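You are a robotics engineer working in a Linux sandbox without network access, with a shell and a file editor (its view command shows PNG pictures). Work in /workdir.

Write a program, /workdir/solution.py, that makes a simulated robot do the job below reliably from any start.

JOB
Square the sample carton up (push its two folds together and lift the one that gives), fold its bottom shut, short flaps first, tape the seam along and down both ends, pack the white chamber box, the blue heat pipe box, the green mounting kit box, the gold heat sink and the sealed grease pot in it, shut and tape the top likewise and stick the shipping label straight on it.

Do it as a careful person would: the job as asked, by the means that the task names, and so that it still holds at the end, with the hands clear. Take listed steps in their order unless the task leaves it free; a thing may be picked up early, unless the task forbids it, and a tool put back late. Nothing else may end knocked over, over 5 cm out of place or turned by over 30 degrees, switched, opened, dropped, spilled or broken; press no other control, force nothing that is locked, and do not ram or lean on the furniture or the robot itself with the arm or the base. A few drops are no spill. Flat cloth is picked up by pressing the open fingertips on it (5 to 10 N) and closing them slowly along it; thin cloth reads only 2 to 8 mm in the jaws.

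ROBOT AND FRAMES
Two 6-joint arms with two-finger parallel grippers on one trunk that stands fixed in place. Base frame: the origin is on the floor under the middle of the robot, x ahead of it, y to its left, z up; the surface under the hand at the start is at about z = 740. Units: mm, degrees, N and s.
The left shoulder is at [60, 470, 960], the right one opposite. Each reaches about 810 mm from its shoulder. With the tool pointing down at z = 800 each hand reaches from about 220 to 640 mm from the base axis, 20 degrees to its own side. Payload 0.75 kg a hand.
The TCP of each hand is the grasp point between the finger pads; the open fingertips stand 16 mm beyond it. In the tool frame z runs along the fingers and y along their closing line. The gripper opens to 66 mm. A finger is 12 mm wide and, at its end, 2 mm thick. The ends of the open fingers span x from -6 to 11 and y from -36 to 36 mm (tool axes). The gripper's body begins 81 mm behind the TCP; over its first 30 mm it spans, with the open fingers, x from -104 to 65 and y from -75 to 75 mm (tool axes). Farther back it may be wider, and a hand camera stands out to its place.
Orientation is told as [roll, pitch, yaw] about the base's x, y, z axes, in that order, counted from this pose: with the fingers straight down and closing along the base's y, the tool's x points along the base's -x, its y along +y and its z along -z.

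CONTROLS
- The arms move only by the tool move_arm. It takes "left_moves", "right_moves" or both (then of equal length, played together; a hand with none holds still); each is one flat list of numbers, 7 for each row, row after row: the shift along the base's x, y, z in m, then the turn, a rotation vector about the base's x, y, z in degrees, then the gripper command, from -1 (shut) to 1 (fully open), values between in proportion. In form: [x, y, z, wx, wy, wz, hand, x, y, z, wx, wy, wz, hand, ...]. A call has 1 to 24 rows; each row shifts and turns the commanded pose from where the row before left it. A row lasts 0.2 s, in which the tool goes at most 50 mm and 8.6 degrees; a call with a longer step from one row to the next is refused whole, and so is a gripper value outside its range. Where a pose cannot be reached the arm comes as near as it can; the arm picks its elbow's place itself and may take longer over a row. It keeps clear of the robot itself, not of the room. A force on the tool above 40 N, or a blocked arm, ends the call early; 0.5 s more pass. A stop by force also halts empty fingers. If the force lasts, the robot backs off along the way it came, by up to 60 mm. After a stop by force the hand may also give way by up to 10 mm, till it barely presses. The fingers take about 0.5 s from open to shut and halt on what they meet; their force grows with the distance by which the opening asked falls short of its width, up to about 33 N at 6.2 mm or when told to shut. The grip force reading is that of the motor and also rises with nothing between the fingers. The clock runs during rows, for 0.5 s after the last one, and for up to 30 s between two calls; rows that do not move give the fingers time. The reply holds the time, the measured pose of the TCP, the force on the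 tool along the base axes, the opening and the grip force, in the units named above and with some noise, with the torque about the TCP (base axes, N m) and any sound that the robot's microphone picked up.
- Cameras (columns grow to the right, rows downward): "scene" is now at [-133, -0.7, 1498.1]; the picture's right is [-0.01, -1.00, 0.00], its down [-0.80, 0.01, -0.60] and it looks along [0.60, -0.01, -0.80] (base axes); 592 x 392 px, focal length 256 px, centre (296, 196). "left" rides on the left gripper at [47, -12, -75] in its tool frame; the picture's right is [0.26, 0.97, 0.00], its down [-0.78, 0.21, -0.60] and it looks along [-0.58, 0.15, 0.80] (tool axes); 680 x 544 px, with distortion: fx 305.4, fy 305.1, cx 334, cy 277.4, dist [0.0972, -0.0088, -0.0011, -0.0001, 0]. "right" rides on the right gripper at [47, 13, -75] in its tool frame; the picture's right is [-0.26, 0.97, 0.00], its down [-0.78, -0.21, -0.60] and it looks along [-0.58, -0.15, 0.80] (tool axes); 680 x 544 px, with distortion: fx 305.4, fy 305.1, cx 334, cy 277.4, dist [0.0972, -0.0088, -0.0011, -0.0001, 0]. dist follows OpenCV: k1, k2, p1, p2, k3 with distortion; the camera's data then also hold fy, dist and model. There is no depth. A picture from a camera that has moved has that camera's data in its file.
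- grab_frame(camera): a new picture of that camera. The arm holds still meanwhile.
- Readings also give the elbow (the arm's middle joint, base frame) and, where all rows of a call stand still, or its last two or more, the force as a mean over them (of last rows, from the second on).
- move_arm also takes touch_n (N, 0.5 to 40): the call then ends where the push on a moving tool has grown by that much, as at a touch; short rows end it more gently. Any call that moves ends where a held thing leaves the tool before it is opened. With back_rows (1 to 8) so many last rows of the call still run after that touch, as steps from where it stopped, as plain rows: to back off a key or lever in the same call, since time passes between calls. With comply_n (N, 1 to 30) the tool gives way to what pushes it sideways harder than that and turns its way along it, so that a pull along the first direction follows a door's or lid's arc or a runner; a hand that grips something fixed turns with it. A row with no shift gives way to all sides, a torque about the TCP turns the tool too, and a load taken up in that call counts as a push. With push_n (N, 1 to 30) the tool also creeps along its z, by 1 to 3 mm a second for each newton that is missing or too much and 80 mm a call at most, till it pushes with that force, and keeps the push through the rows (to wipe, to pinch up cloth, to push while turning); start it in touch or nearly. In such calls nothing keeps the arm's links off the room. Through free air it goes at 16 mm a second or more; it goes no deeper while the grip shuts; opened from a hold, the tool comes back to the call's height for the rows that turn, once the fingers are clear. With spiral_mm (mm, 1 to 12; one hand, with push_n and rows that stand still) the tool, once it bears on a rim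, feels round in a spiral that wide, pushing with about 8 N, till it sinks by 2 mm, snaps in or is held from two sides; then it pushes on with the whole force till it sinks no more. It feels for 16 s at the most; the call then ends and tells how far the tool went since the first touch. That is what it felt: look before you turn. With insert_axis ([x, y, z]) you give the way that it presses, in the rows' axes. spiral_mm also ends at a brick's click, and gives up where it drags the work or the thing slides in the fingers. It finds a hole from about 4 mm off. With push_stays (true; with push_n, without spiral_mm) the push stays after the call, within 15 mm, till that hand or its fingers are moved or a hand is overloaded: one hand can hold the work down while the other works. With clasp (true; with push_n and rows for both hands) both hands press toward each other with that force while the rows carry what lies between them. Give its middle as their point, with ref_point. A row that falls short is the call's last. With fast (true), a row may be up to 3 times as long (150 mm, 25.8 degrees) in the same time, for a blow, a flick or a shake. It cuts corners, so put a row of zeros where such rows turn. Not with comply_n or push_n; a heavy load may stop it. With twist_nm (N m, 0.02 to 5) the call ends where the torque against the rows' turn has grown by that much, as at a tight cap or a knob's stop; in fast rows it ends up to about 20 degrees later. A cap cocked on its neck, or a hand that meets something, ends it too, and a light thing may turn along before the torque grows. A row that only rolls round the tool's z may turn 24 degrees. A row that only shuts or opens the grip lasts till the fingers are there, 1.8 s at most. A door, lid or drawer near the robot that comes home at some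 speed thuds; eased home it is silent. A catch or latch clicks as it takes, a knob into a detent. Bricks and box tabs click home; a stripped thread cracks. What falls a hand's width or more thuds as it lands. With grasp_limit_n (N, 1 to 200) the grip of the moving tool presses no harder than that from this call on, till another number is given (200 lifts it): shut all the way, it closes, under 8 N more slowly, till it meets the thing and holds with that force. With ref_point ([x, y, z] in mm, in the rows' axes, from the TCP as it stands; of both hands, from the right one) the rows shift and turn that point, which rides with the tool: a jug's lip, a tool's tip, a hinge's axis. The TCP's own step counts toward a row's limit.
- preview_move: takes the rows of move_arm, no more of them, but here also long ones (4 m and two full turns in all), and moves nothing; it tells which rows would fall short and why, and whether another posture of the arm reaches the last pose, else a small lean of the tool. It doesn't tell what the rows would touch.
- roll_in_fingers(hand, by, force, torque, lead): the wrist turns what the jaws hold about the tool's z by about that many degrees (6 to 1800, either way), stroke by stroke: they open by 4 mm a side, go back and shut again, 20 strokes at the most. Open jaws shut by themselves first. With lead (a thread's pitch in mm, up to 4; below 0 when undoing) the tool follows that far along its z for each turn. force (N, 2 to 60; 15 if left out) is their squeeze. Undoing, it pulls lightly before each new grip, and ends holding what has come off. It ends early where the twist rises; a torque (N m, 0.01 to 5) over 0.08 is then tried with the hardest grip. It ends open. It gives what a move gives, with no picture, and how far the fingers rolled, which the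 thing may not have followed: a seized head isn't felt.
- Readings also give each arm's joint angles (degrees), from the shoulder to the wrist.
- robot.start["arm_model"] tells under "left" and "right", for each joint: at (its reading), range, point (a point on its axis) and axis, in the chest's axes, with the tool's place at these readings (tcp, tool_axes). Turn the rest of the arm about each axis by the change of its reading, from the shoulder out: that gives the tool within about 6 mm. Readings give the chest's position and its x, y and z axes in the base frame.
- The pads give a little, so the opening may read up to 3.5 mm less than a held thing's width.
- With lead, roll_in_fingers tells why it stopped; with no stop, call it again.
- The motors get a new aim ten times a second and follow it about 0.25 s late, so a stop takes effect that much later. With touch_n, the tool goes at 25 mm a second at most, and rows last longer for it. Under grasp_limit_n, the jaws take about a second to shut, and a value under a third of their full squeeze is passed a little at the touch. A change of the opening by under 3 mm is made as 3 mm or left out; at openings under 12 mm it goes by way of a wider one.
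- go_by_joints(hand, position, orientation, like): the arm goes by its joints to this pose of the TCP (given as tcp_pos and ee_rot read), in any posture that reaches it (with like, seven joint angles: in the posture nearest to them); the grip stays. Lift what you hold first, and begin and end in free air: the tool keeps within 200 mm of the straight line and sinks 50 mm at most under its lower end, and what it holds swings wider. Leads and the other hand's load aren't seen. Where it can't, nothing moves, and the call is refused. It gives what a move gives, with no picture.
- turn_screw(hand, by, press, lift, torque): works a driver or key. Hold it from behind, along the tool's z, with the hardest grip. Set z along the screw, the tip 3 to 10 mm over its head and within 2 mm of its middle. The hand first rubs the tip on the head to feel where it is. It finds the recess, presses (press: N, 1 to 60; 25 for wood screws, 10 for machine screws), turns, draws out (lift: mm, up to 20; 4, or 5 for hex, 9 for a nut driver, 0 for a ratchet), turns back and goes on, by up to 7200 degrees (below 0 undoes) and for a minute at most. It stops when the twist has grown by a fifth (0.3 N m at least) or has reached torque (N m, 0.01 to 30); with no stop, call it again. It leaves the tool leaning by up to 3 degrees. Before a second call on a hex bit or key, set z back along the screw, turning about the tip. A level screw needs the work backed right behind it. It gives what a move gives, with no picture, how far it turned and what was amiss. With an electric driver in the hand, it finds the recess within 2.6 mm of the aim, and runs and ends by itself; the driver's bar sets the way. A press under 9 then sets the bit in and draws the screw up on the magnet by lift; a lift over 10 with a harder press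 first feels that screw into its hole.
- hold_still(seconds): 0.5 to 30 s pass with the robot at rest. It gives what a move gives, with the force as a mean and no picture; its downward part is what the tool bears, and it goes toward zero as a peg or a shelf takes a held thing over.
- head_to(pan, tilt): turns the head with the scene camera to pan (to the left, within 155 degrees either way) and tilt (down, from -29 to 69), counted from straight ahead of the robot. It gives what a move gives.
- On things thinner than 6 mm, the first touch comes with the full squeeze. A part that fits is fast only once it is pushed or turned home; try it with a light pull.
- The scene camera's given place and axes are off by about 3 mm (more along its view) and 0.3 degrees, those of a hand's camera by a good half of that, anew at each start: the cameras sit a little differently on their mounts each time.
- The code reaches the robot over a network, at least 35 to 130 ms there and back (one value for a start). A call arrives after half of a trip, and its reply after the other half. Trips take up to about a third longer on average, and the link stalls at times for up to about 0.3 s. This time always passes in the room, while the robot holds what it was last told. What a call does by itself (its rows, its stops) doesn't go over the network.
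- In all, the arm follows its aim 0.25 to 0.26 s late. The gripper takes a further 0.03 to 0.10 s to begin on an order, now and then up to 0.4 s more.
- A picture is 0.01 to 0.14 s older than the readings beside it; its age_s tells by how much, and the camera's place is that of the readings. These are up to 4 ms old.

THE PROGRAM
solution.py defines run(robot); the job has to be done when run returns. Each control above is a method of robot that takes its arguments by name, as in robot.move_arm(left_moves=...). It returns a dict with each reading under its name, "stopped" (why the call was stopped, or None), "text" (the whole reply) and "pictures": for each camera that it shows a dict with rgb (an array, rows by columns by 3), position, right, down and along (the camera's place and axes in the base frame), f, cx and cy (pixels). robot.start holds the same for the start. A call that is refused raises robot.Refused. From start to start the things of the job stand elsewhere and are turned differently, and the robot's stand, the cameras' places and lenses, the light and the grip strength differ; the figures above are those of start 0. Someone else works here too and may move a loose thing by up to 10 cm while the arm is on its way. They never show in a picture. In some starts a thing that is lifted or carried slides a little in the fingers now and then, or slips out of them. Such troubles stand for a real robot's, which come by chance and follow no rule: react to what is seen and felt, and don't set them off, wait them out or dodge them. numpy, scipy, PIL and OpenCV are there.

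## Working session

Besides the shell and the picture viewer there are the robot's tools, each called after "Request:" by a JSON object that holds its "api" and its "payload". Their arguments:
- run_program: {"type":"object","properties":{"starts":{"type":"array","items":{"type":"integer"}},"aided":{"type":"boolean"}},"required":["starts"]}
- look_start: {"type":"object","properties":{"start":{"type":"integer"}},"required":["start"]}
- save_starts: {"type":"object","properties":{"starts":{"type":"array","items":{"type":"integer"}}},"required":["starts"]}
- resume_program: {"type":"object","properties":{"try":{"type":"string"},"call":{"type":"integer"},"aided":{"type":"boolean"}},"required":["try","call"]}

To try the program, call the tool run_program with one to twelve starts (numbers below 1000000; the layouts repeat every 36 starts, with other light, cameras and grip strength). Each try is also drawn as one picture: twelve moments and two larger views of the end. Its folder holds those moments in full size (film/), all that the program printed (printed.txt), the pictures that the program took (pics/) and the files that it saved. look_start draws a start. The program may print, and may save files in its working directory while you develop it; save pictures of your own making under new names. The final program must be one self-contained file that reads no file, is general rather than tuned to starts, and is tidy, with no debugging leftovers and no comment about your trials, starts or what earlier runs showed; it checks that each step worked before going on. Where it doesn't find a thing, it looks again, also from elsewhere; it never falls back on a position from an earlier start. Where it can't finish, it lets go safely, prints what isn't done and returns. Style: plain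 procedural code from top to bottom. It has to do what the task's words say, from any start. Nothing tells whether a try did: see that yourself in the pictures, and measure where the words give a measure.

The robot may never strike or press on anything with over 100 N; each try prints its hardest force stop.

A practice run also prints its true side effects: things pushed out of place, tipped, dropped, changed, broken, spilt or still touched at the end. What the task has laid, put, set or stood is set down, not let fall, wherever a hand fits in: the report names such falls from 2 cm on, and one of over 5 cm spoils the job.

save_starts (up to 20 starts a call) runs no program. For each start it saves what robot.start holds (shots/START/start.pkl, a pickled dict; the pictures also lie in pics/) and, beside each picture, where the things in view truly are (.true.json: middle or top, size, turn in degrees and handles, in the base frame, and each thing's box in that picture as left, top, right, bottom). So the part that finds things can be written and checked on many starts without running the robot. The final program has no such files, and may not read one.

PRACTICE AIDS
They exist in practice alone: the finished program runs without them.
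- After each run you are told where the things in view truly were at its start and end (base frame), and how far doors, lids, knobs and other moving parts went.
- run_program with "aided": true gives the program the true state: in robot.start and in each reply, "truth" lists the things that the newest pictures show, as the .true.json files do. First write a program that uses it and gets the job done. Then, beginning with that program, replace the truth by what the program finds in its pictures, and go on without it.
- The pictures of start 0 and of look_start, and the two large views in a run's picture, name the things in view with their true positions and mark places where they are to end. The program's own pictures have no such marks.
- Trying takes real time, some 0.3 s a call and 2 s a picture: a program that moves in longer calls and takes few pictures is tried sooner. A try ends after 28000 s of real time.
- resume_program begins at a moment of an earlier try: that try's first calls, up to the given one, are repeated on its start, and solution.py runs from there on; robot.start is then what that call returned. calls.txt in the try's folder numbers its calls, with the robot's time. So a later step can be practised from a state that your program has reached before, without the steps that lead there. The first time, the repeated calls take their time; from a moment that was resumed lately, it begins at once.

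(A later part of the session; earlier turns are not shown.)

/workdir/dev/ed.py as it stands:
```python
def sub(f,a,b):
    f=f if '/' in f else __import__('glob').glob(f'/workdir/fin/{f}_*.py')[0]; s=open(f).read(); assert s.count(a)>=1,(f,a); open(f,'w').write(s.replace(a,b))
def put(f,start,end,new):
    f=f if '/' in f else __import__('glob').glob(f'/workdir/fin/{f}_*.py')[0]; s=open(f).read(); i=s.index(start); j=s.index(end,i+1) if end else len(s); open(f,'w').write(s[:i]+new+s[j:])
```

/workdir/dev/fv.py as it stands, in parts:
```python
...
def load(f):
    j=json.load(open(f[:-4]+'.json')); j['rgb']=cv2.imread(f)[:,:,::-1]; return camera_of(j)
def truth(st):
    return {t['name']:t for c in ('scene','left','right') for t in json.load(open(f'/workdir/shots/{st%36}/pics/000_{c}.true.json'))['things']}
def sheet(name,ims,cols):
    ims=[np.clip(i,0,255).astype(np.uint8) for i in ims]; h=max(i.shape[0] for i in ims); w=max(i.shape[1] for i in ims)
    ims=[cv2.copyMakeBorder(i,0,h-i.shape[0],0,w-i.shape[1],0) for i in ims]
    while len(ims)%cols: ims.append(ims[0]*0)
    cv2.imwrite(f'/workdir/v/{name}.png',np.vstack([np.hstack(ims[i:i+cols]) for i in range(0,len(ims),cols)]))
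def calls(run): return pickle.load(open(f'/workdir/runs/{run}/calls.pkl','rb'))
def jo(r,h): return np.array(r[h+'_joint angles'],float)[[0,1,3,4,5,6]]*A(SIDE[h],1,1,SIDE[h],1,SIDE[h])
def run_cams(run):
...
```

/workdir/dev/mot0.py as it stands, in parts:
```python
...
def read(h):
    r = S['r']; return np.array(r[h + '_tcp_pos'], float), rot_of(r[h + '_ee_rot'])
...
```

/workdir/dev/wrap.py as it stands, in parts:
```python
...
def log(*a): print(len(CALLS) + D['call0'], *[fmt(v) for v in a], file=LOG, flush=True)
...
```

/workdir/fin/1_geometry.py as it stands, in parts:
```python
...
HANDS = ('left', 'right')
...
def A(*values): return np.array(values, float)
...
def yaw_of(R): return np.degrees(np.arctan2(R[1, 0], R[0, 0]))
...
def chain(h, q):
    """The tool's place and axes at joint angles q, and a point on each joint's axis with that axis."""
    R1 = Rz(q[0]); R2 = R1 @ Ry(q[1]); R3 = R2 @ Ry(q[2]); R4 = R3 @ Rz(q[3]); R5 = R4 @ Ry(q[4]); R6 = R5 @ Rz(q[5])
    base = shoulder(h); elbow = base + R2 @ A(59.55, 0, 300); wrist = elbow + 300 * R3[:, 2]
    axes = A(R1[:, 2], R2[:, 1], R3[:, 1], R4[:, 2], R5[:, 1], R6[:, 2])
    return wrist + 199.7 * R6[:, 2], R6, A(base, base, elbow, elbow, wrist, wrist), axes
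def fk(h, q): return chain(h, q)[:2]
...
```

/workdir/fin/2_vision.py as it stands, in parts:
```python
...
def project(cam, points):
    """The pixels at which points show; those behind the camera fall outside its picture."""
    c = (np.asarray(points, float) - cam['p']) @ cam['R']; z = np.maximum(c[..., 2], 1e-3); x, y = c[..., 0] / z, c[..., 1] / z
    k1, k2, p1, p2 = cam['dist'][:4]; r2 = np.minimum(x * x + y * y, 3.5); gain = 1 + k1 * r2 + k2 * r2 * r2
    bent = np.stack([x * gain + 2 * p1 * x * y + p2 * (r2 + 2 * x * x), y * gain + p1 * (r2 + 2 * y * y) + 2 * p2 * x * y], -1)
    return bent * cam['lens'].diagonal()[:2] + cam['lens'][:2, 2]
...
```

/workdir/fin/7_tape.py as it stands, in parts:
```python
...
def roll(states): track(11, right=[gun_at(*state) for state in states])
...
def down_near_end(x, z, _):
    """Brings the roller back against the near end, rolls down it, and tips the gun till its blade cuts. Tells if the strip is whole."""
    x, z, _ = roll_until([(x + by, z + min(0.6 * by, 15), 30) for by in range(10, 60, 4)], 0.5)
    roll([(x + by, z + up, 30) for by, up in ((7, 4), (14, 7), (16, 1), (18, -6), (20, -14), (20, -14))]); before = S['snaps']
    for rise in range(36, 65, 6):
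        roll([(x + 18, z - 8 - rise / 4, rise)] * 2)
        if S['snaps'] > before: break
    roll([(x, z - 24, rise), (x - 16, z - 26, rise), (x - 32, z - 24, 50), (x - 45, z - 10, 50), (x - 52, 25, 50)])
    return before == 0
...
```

Request:
{"api": "resume_program", "payload": {"try": "027_start3", "call": 113, "aided": true}}

```text
start 3: the program ran to its end; ended at 346 s after 51 calls; force stops 0; side effects: none; picture: runs/029_start3/film.png
truly, at the start (base frame, mm): sample carton middle [392.0, 21.0, 742.0], turned -77.0 degrees; white chamber box middle [340.0, 269.0, 754.0], turned -87.0 degrees; sample carton inside top [348.0, 11.0, 828.0], turned -77.0 degrees; blue heat pipe box middle [562.0, 331.0, 753.0], turned 173.0 degrees; green mounting kit box middle [344.0, 384.0, 755.0], turned 21.0 degrees; gold heat sink middle [592.0, 235.0, 755.0], turned 132.0 degrees; sealed grease pot middle [492.0, 418.0, 757.0], turned 88.0 degrees; shipping label middle [738.0, -257.0, 815.0], turned -119.0 degrees; sample carton left bottom flap middle [296.0, 35.0, 749.0], turned to 0.0 degrees (shut 90.0, open 0.0); sample carton front bottom flap middle [301.0, -1.0, 742.0], turned to 0.0 degrees (shut 90.0, open 0.0); sample carton back bottom flap middle [340.0, -166.0, 752.0], turned to 0.0 degrees (shut 90.0, open 0.0); sample carton left wall middle [384.0, 56.0, 749.0], turned to 2.0 degrees (shut 90.0, open 0.0); sample carton left top flap middle [471.0, 77.0, 749.0], turned to 0.0 degrees (shut 90.0, open 0.0); sample carton back wall middle [431.0, -144.0, 752.0], turned to 178.0 degrees (shut 90.0, open 0.0); sample carton front top flap middle [483.0, 43.0, 742.0], turned to 0.0 degrees (shut 90.0, open 0.0); sample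 carton back top flap middle [523.0, -122.0, 752.0], turned to 0.0 degrees (shut 90.0, open 0.0)
truly, at the end (base frame, mm): sample carton middle [338.0, -134.0, 876.0], turned -23.0 degrees; white chamber box middle [324.0, 495.0, 754.0], turned 1.0 degrees; sample carton inside top [372.0, -55.0, 921.0], turned -23.0 degrees; blue heat pipe box middle [562.0, 331.0, 753.0], turned 173.0 degrees; green mounting kit box middle [344.0, 384.0, 755.0], turned 21.0 degrees; gold heat sink middle [592.0, 235.0, 755.0], turned 132.0 degrees; sealed grease pot middle [492.0, 418.0, 757.0], turned 88.0 degrees; shipping label middle [738.0, -257.0, 815.0], turned -119.0 degrees; sample carton right wall middle [485.0, -102.0, 876.0], turned to 89.7 degrees (shut 90.0, open 0.0); sample carton right bottom flap middle [445.0, -85.0, 923.0], turned to 90.0 degrees (shut 90.0, open 0.0); sample carton front bottom flap middle [355.0, -95.0, 927.0], turned to 90.2 degrees (shut 90.0, open 0.0); sample carton right top flap middle [484.0, -102.0, 787.0], turned to 0.0 degrees (shut 90.0, open 0.0); sample carton back bottom flap middle [390.0, -15.0, 927.0], turned to 90.3 degrees (shut 90.0, open 0.0); red tape gun middle [472.0, -378.0, 769.0], turned 10.0 degrees; sample carton front top flap middle [339.0, -133.0, 783.0], turned to 1.7 degrees (shut 90.0, open 0.0); sample carton left bottom flap middle [300.0, -24.0, 923.0], turned to 90.0 degrees (shut 90.0, open 0.0)
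truly, parts that move: sample carton left bottom flap turns from 90 (shut) to 0 (open) degrees: 0 at the start, 0 to 90.1 on the way, 90 at the end; sample carton front bottom flap turns from 90 (shut) to 0 (open) degrees: 0 at the start, 0 to 90.3 on the way, 90.2 at the end; sample carton back bottom flap turns from 90 (shut) to 0 (open) degrees: 0 at the start, 0 to 90.3 on the way, 90.3 at the end; sample carton left wall turns from 90 (shut) to 0 (open) degrees: 2 at the start, 2 to 90.1 on the way, 89.7 at the end; sample carton left top flap turns from 90 (shut) to 0 (open) degrees: 0 at the start, 0 to 0 on the way, -0 at the end; sample carton back wall turns from 90 (shut) to 0 (open) degrees: 178 at the start, 178 to 178 on the way, 178 at the end; sample carton front top flap turns from 90 (shut) to 0 (open) degrees: 0 at the start, 0 to 2.7 on the way, 1.7 at the end; sample carton back top flap turns from 90 (shut) to 0 (open) degrees: 0 at the start, -3.4 to 0 on the way, -0.6 at the end
```

```bash
cd /workdir; R=$(ls runs | tail -1); echo $R; cut -c1-150 runs/$R/log.txt | grep -v "TEXT heard"; python3 dev/gl.py $R 126 300 113
```

```text
029_start3
113 == tape_bottom 238 cpu 0
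117 see gun 1 [466 -383 10] 0.35 err [-3 -2 0]
122 held [-55 -7 -8 -1.9] 0.46 22 err(e a z) [7 -5 -1]
160 carton [374 -56 -23 89] [87 88] 1 err [3 0 1] -0 [90 90 90 90]
164 tape [0.42 0.42 0.43 0.43 0.43 0.45 0.22] []
164 == last 346 cpu 3
126 cmd [166 -68] 110 bel [163 -76] 110 true [172 6 -74] 109 c[-2 -1] T 0.01 21.6 
127 cmd [94 -8] 110 bel [112 -15] 107 true [134 2 -19] 102 c[-2 -1] T -0.79 22.2  rip
128 cmd [94 4] 110 bel [111 -3] 107 true [132 3 -7] 102 c[-2 -1] T -0.75 22.3  rip
129 cmd [94 8] 110 bel [111 2] 107 true [135 4 -4] 101 c[-2 -1] T -0.66 22.3 
130 cmd [94 12] 110 bel [102 13] 109 true [123 3 9] 104 c[-2 -1] T -0.19 22.2  rip
131 cmd [85 -6] 92 bel [86 10] 92 true [97 3 13] 90 c[-2 -1] T 0.21 21.7  rip
135 cmd [-122 -20] 32 bel [0 4] 62 true [7 5 11] 61 c[-1 -5] T -0.32 21.7  rip, rip, rip, rip
136 cmd [-122 -20] 32 bel [-113 -3] 30 true [-108 7 10] 27 c[-1 -5] T -0.62 21.8  rip, rip, rip, rip
137 cmd [-127 -20] 32 bel [-118 -3] 30 true [-112 7 10] 27 c[-1 -5] T -0.67 21.8 
138 cmd [-131 -20] 32 bel [-122 -4] 30 true [-117 7 10] 27 c[-1 -5] T -0.58 21.8 
139 cmd [-135 -20] 32 bel [-130 -5] 30 true [-123 6 10] 27 c[-1 -5] T -0.46 21.8 
140 cmd [-139 -20] 32 bel [-138 -10] 31 true [-134 5 1] 29 c[-1 -5] T -0.12 21.7 
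141 cmd [-143 -20] 32 bel [-141 -19] 33 true [-141 6 -11] 32 c[-1 -5] T 0.23 21.7 
142 cmd [-133 -14] 30 bel [-135 -17] 31 true [-139 3 -13] 32 c[-1 -5] T 0.65 21.7 
143 cmd [-129 -12] 30 bel [-134 -15] 32 true [-137 2 -11] 33 c[-1 -5] T 0.63 21.8 
144 cmd [-125 -9] 30 bel [-131 -14] 32 true [-137 1 -12] 34 c[-1 -5] T 0.74 22.0 
145 cmd [-105 -23] 30 bel [-116 -28] 33 true [-138 -2 -42] 41 c[-1 -5] T 0.96 23.6  rip, rip
146 cmd [-107 -26] 36 bel [-115 -32] 38 true [-141 -3 -45] 47 c[0 -4] T 0.82 23.8 
147 cmd [-107 -28] 42 bel [-116 -33] 44 true [-142 -2 -42] 53 c[0 -4] T 0.90 23.8  snap
148 cmd [-177 25] 50 bel [-176 23] 51 true [-199 1 17] 59 c[0 -4] T 0.21 23.5 
```

```bash
cd /workdir; python3 - <<'E'
exec(open('dev/ed.py').read())
sub('7',"for by in range(10, 60, 4)], 0.5)","for by in range(10, 60, 4)], 0.35)")
sub('7',"((7, 4), (14, 7), (16, 1), (18, -6), (20, -14), (20, -14))","((8, 5), (15, 9), (22, 12), (24, 6), (26, -1), (27, -9), (27, -9))")
sub('7',"roll([(x + 18, z - 8 - rise / 4, rise)] * 2)","roll([(x + 25, z - 3 - rise / 4, rise)] * 2)")
sub('7',"roll([(x, z - 24, rise), (x - 16, z - 26, rise), (x - 32, z - 24, 50), (x - 45, z - 10, 50), (x - 52, 25, 50)])","roll([(x + 8, z - 20, rise), (x - 8, z - 22, rise), (x - 24, z - 20, 50), (x - 36, z - 6, 50), (x - 42, 30, 50)])")
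E
for s in 0 8 9 13 15; do echo "# $s"; grep -E "seek (pot|white|gun)|TROUBLE" runs/027_start$s/log.txt | cut -c1-110 | head -8; done; python3 - <<'E'
exec(open('/workdir/dev/fv.py').read())
for s in (0,3,8,9,13,15):
    f=f'/workdir/runs/027_start{s}/ck_clear_table.pkl'
    if os.path.exists(f): st=pickle.load(open(f,'rb'))[0]; print(s,[(b[0].round(),yaw_of(b[1]).round()) for b in st['things']['leaflet']],st['places'].get('pot'))
E
```

```text
# 0
53 seek gun 5 [369 -478 11] 0.63 err [0 3 1]
53 seek white 5 [360 440 0] 0.54 err [110 197 -54]
53 seek pot 5 [644 155 86] 1.97 err [65 31 63]
57 seek white 6 [246 243 54] 1.46 err [-4 0 0]
92 TROUBLE stopped in row 2 (right hand): the force on the tool passed its limit at 51 N (the readings are fro
104 TROUBLE stopped in row 3 (right hand): the force on the tool passed its limit at 47 N (the readings are fr
# 8
54 seek white 5 [331 366 151] 1.7 err [2 -2 0]
54 seek pot 5 [658 240 86] 1.47 err [237 -19 -87]
61 TROUBLE not found: gun @ seek<survey
115 seek white 5 [331 366 151] 1.76 err [2 -2 0]
115 seek pot 5 [657 240 86] 1.42 err [236 -19 -87]
122 TROUBLE not found: gun @ seek<survey
# 9
53 seek gun 5 [424 -525 12] 0.63 err [5 6 2]
53 seek white 5 [372 106 87] 1.15 err [5 0 -1]
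53 seek pot 5 [369 286 -2] 1.79 err [4 0 0]
115 TROUBLE stopped in row 2 (right hand): the force on the tool passed its limit at 62 N (the readings are fr
127 TROUBLE stopped in row 2 (right hand): the force on the tool passed its limit at 47 N (the readings are fr
# 13
54 seek gun 5 [376 -328 10] 0.6 err [7 3 0]
54 seek pot 5 [663 147 91] 1.69 err [257 -115 -4]
61 TROUBLE not found: white @ seek<survey
115 seek gun 5 [376 -328 10] 0.61 err [7 3 0]
115 seek white 5 [372 579 0] 0.54 err [147 179 84]
115 seek pot 5 [663 146 91] 1.68 err [257 -116 -4]
119 seek white 6 [372 579 0] 0.54 err [147 179 84]
122 seek white 7 [372 579 0] 0.54 err [147 179 84]
# 15
52 seek gun 5 [364 -481 11] 0.64 err [-5 0 1]
52 seek white 5 [358 386 129] 1.38 err [1 -5 -1]
52 seek pot 5 [671 47 63] 1.31 err [228 -204 -80]
84 TROUBLE stopped in row 5 (right hand): the force on the tool passed its limit at 41 N (the readings are fro
95 TROUBLE stopped in row 5 (right hand): the force on the tool passed its limit at 41 N (the readings are fro
0 [(array([746.,  56., 871.]), np.float64(6.0))] [644. 155.  86.]
3 [(array([848., 152., 871.]), np.float64(6.0))] [745.  84.  91.]
9 [(array([807., -84., 871.]), np.float64(0.0))] [369. 286.  -2.]
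15 [(array([753., -64., 871.]), np.float64(-3.0))] [671.  47.  63.]
```

```bash
cd /workdir; python3 - <<'E'
exec(open('/workdir/dev/fv.py').read())
st=pickle.load(open('/workdir/runs/027_start0/ck_clear_table.pkl','rb'))[0]; m,R,half=st['things']['leaflet'][0]; foot=m-150*R[:,2]
cams=run_cams('027_start0'); print([(i,c['name']) for i,c in enumerate(cams)][:20])
dr=A((153, 220), (51, 225), (-52, 229), (-151, 231), (153, 135), (52, 139), (-49, 129), (101, 50), (-100, 49))
ims=[]
for i in (12,14,16):
    c=cams[i]; im=c['rgb'][:,:,::-1].copy()
    for u in project(c,foot+dr@R[:,1:].T): cv2.circle(im,tuple(u.round().astype(int)),4,(0,0,255),1)
    q=foot+A((210,0),(-210,0),(-210,297),(210,297))@R[:,1:].T
    for a,b in zip(q,np.roll(q,1,0)): cv2.polylines(im,[project(c,np.linspace(a,b,20)).clip(-2000,2000).round().astype(np.int32)],False,(0,255,0))
    cv2.circle(im,tuple(project(c,A(644,155,774)).round().astype(int)),6,(255,0,255),1)
    ims.append(im)
ims[0]=cv2.resize(ims[0][:218,160:432],(680,544))
sheet('a',ims,3)
E
```

```text
[(0, 'scene'), (1, 'left'), (2, 'left'), (3, 'left'), (4, 'left'), (5, 'left'), (6, 'right'), (7, 'right'), (8, 'right'), (9, 'right'), (10, 'right'), (11, 'scene'), (12, 'scene'), (13, 'left'), (14, 'left'), (15, 'right'), (16, 'right'), (17, 'left'), (18, 'left'), (19, 'left')]
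```

View /workdir/v/a.png

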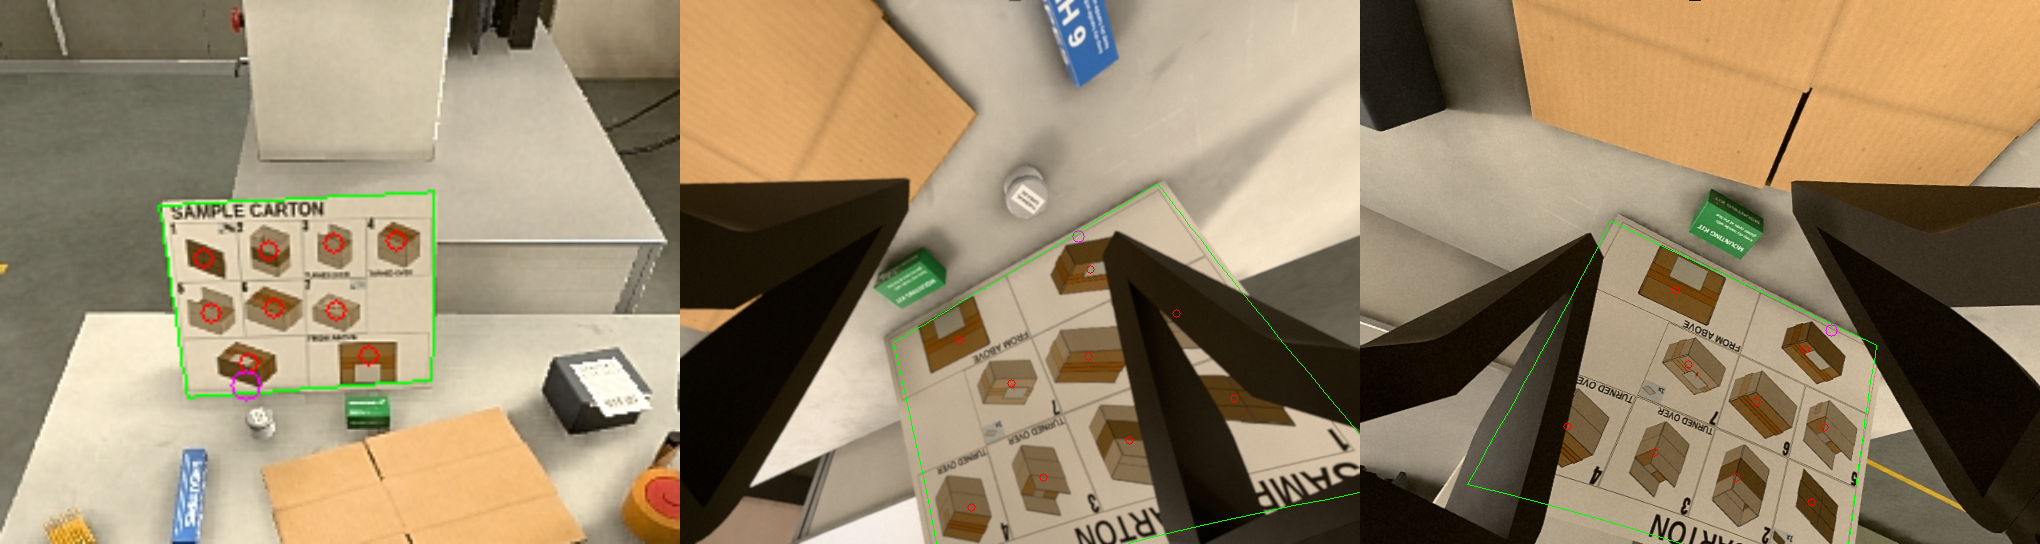

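```bash
cd /workdir; python3 - <<'E'
exec(open('/workdir/dev/fv.py').read())
cams=run_cams('027_start13'); print([(i,c['name']) for i,c in enumerate(cams)][10:20])
ims=[]
for i in (12,13,17):
    c=cams[i]; im=c['rgb'][:,:,::-1].copy()
    cv2.circle(im,tuple(project(c,A(225,400,768)).round().astype(int)),6,(255,0,255),1)
    ims.append(im)
ims[0]=cv2.resize(ims[0][140:358,60:332],(680,544))
sheet('a',ims,3)
P=np.array([(st,*truth(st)[n]['centre'][:2]) for st in range(36) for n in ('white chamber box','blue heat pipe box','green mounting kit box','gold heat sink','sealed grease pot') if n in truth(st)])
print(len(P),P[P[:,1]<290].astype(int).tolist()); print(P[:,1].max(),P[:,2].min(),P[:,2].max())
E
```

```text
[(10, 'right'), (11, 'scene'), (12, 'scene'), (13, 'left'), (14, 'left'), (15, 'right'), (16, 'right'), (17, 'left'), (18, 'left'), (19, 'scene')]
180 [[0, 250, 243], [1, 241, 279], [4, 278, 203], [10, 272, 257], [11, 278, 142], [13, 225, 400], [14, 245, 135], [15, 259, 134], [16, 272, 233], [17, 251, 279], [18, 286, 310], [21, 257, 318], [22, 287, 373], [24, 266, 414], [24, 280, 299], [25, 245, 153], [26, 231, 364], [27, 266, 295], [28, 273, 143], [29, 259, 234], [31, 286, 244], [32, 261, 244], [34, 281, 117]]
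684.0 -178.0 529.0
```

View /workdir/v/a.png

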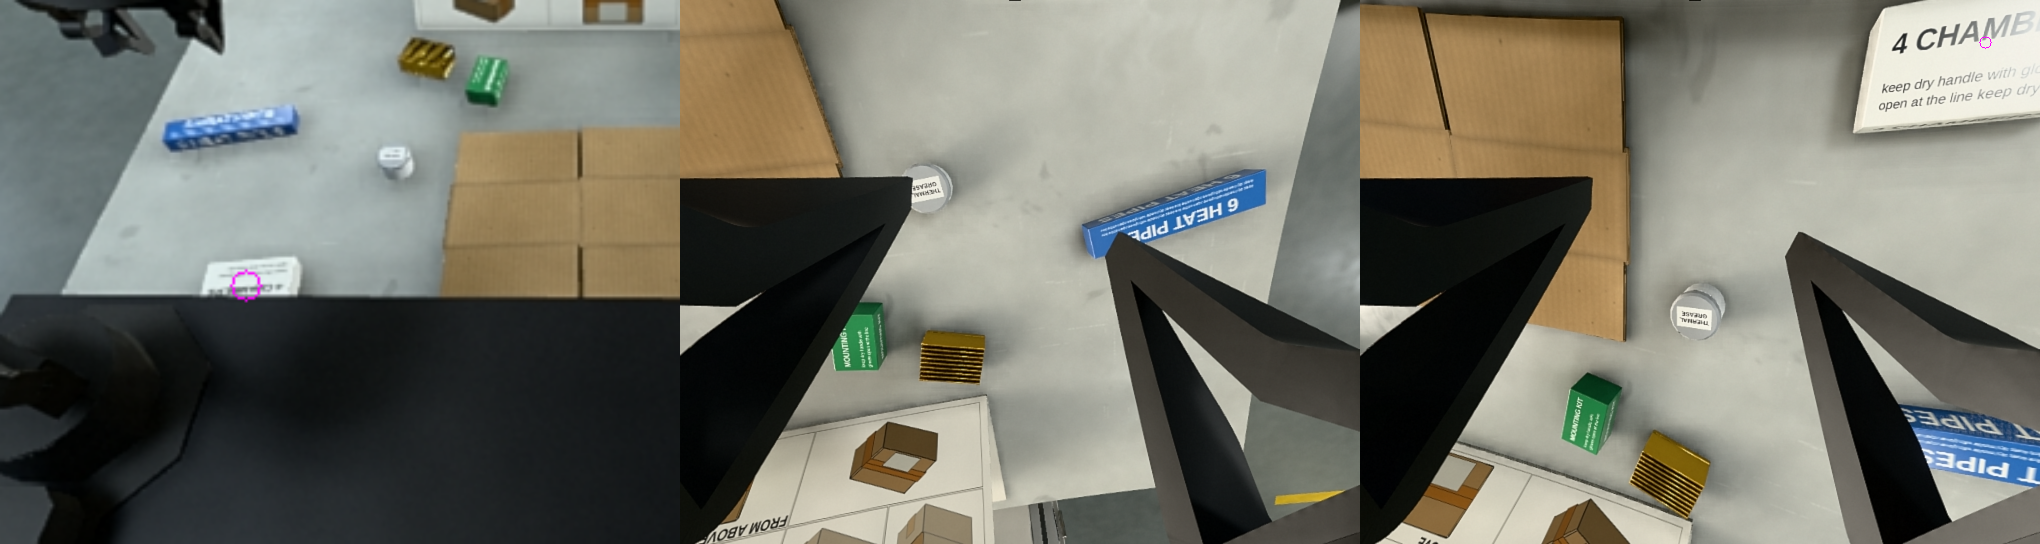

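```bash
cd /workdir; python3 - <<'E'
exec(open('/workdir/dev/fv.py').read())
def give(h,q):
    p,R,at,ax=chain(h,q); lev=np.cross(ax,p+16*R[:,2]-at)[:,2]/1000
    return 17.45*lev**2@A(0.2,0.177,0.05,0.17,0.5,2)
for s in (0,3,9,15):
    C=calls(f'027_start{s}')
    for i,(name,kw,r,st,who) in enumerate(C):
        if name=='move_arm' and (who.startswith('place_flat') or who.startswith('square_up')):
            out=''
            for h in HANDS:
                q=jo(r,h)+st['offset'][h]; p,R=fk(h,q); g=fk(h,st['goal'][h])[0]
                if p[2]<790: out+=f" {h[0]} z{p[2]-740:.0f} lag{(p-g)[2]:.0f} F{r[h+'_force'][2]:.0f} c{give(h,q):.2f}"
            if out and (i==0 or True): print(s,i+1,who[:10],out,'STOP' if r['stopped'] else '')
E
echo; grep -h " put " runs/027_start*/log.txt | cut -c1-100
```

```text
0 90 square_up<  l z32 lag0 F4 c0.68 r z39 lag1 F4 c0.33 
0 91 square_up<  l z18 lag1 F2 c0.68 r z26 lag8 F11 c0.34 STOP
0 92 square_up<  l z18 lag1 F6 c0.68 r z26 lag8 F10 c0.34 STOP
0 102 square_up<  l z32 lag-0 F4 c0.69 r z39 lag1 F4 c0.34 
0 103 square_up<  l z18 lag2 F4 c0.69 r z26 lag8 F12 c0.34 STOP
0 104 square_up<  l z18 lag2 F7 c0.69 r z25 lag7 F11 c0.34 STOP
3 73 square_up<  l z31 lag-1 F4 c0.55 r z38 lag-0 F3 c0.51 
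3 74 square_up<  l z18 lag2 F11 c0.55 r z25 lag7 F25 c0.52 
3 75 square_up<  l z18 lag2 F12 c0.55 r z35 lag1 F-8 c0.53 
3 76 square_up<  l z18 lag1 F14 c0.57 r z31 lag-3 F11 c0.57 
3 77 square_up<  l z18 lag1 F16 c0.57 
3 78 square_up<  l z18 lag1 F16 c0.57 
3 79 square_up<  l z20 lag-3 F2 c0.63 
9 105 place_flat  l z37 lag-51 F3 c1.10 r z31 lag-55 F3 c0.48 STOP
9 113 square_up<  l z30 lag-2 F3 c0.72 r z38 lag0 F4 c0.32 
9 114 square_up<  l z16 lag0 F2 c0.72 r z27 lag9 F8 c0.32 STOP
9 115 square_up<  l z17 lag0 F3 c0.72 r z27 lag9 F5 c0.32 STOP
9 125 square_up<  l z32 lag-0 F3 c0.72 r z40 lag2 F4 c0.32 
9 126 square_up<  l z17 lag0 F1 c0.73 r z27 lag9 F7 c0.32 STOP
9 127 square_up<  l z17 lag0 F3 c0.72 r z27 lag9 F3 c0.32 STOP
15 83 place_flat  l z34 lag-54 F1 c1.28 r z28 lag-58 F2 c0.29 STOP
15 84 place_flat  l z34 lag-53 F4 c1.27 r z27 lag-58 F4 c0.30 STOP
15 94 place_flat  l z34 lag-53 F1 c1.27 r z27 lag-59 F4 c0.30 STOP
15 95 place_flat  l z34 lag-54 F5 c1.25 r z27 lag-58 F6 c0.31 STOP

69 put white left 0 [460 395 754] high -1.42 err [4 0 0] 0 0
81 put blue left 5 [260 345 753] high -0.54 err [3 5 0] 0 0
68 put gold left 0 [460 420 755] high -2.43 err [-8 12 0] 1 0
79 put blue left -15 [260 370 753] high -0.68 err [-2 2 0] 2 0
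64 put white left 0 [335 495 754] high 5 err [-11 0 0] 1 0
66 put gold left 0 [335 370 755] high -0.72 err [-9 3 0] 0 0
77 put white left 0 [460 370 754] high -3 err [-9 1 0] 0 0
89 put green left -35 [290 50 755] high 3 err [-8 -5 0] 2 0
101 put green left 0 [285 270 755] high -2.22 err [-5 1 0] 0 0
```

```bash
cd /workdir; python3 - <<'E'
exec(open('/workdir/dev/fv.py').read())
F={'white':'white chamber box','blue':'blue heat pipe box','green':'green mounting kit box','gold':'gold heat sink','pot':'sealed grease pot'}
for s in (0,3,9,15):
    C=calls(f'027_start{s}'); print('#',s,[l.strip()[:70] for l in open(f'runs/027_start{s}/log.txt') if ' see ' in l and 'gun' not in l or ' cal ' in l])
    for i,(name,kw,r,st,who) in enumerate(C):
        if name=='move_arm' and ('move_good' in who or 'set_down' in who) and 'left_moves' in kw:
            h='left'; q=jo(r,h)+st['offset'][h]; p,R=fk(h,q); g=fk(h,st['goal'][h])[0]
            near=[t for t in r.get('truth',[]) if t['name'] in F.values() and np.linalg.norm(A(*t['centre'])-p)<35]
            if near and p[2]<780 and who.startswith('jaws'): print(i+1,who[:14],near[0]['name'][:5],p.round(),'lag',(p-g).round(),'true-tcp',(A(*near[0]['centre'])-p).round(),'tool',(R.T@(A(*near[0]['centre'])-p)).round(),'q',q.round(),r[h+'_width'])
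E
```

```text
# 0 ['37 cal [0.6 0.1 -0.1 -1 1.9 0.2] [1.1 -0.3 -0.1 -1.9 1.3 -0.2] err [-5', '59 see white 1 [244 242 54] 0.97 err [-6 -1 0]', '72 see blue 1 [427 217 3] 0.67 err [-6 1 0]']
62 jaws<move_good white [241. 241. 766.] lag [-1.  1. -1.] true-tcp [  8.   3. -12.] tool [ 7.  4. 12.] q [-52.  18. 133.   0.  30.  74.] 55.7
68 jaws<set_down< white [457. 400. 762.] lag [-3.  2. -2.] true-tcp [ 7. -5. -8.] tool [ 5. -7.  8.] q [ -10.   31.  107.    0.   42. -101.] 65.5
75 jaws<move_good blue  [424. 218. 765.] lag [ 0.  1. -0.] true-tcp [  9.   0. -12.] tool [ 8.  0. 13.] q [-36.  34. 101.   5.  42. 137.] 33.4
80 jaws<set_down< blue  [257. 344. 761.] lag [-3.  2. -1.] true-tcp [ 6.  6. -8.] tool [5. 6. 9.] q [-36.  14. 143.   9.  27.  46.] 46.4
# 3 ['36 cal [-2.3 0.3 -0.2 5 -2.8 1.3] [0.4 -0 -0.3 -2.1 0.9 4] err', '55 see white 1 [346 269 93] 0.96 err [6 0 0]']
58 jaws<move_good white [345. 268. 766.] lag [-1.  2. -1.] true-tcp [ -7.   1. -12.] tool [ 1. -7. 12.] q [-35.  24. 120.  -0.  36.  52.] 55.6
63 jaws<set_down< white [335. 495. 763.] lag [-3. -0. -1.] true-tcp [-11.   0.  -9.] tool [11.  0. 10.] q [  5.  17. 137.   0.  27.   4.] 65.6
# 9 ['37 cal [-0.5 0.3 0.2 1.7 -2.1 -2] [0.4 -0.6 0 -0.3 -1 2.3] err [4 2 0]', '56 see gold 1 [460 149 20] 0.9 err [4 3 0]', '68 see white 1 [371 106 88] 0.96 err [4 0 0]', '79 see green 1 [616 110 20] 0.62 err [4 -2 0]', '92 see green 1 [287 45 3] 0.9 err [5 0 1]']
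59 jaws<move_good gold  [458. 150. 769.] lag [ 0.  2. -0.] true-tcp [ -4.  -1. -14.] tool [-4. -0. 14.] q [-39.  46.  76.  -0.  58. 121.] 49.4
65 jaws<set_down< gold  [333. 373. 764.] lag [-4.  2. -2.] true-tcp [-7. -0. -9.] tool [6. 3. 9.] q [-20.  18. 133.   1.  30. -50.] 62.4
71 jaws<move_good white [370. 104. 765.] lag [-1.  0. -2.] true-tcp [ -4.   2. -11.] tool [ 2. -4. 11.] q [-50.  41.  86.   0.  53.  42.] 55.6
76 jaws<set_down< white [459. 372. 764.] lag [-3.  2.  0.] true-tcp [ -8.  -1. -10.] tool [ 8. -1. 10.] q [-14.  32. 105.   0.  44. -14.] 65.5
82 jaws<move_good green [614. 109. 772.] lag [ 2. -0.  1.] true-tcp [  3.   1. -17.] tool [ 8.  0. 16.] q [-41.  66.  43.  34.  53. -67.] 44.3
88 jaws<set_down< green [294.  47. 769.] lag [-0. -3.  1.] true-tcp [-12.  -2. -14.] tool [-1.  2. 18.] q [-51.  57.  62. -26.  86. 137.] 57.3
95 jaws<move_good green [289.  46. 767.] lag [-1.  0. -2.] true-tcp [ -7.  -2. -12.] tool [ 7. -1. 12.] q [-62.  41.  85.   0.  54. -65.] 44.1
100 jaws<set_down< green [284. 275. 765.] lag [-1.  3. -1.] true-tcp [ -4.  -4. -10.] tool [ 4.  4. 10.] q [ -41.   18.  132.   -0.   30. -131.] 57.1
# 15 ['36 cal [-0.5 -0.2 0.3 -1.1 -1.2 -0.2] [-1.4 -0.2 -0 1.7 4 1] err', '58 see gold 1 [256 133 107] 0.91 err [-3 -1 -1]', '70 see blue 1 [556 87 157] 0.6 err [-1 -8 -1]']
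61 jaws<move_good gold  [256. 135. 766.] lag [-1.  4. -3.] true-tcp [  3.  -1. -11.] tool [-2.  3. 11.] q [-60.  29. 111.   0.  41.  13.] 49.3
67 jaws<set_down< gold  [455. 423. 763.] lag [-3.  1. -3.] true-tcp [-3.  9. -8.] tool [-9. -1.  8.] q [  -7.   30.  108.    0.   42. -127.] 62.2
73 jaws<move_good blue  [560.  90. 766.] lag [ 4.  2. -1.] true-tcp [ -1.   9. -13.] tool [ 8.  8. 12.] q [-39.  62.  46.   5.  58. -18.] 33.4
78 jaws<set_down< blue  [259. 372. 763.] lag [-1.  2. -0.] true-tcp [ -1.   0. -10.] tool [ 2.  0. 10.] q [ -37.   15.  142.   22.   34. -147.] 46.4
```

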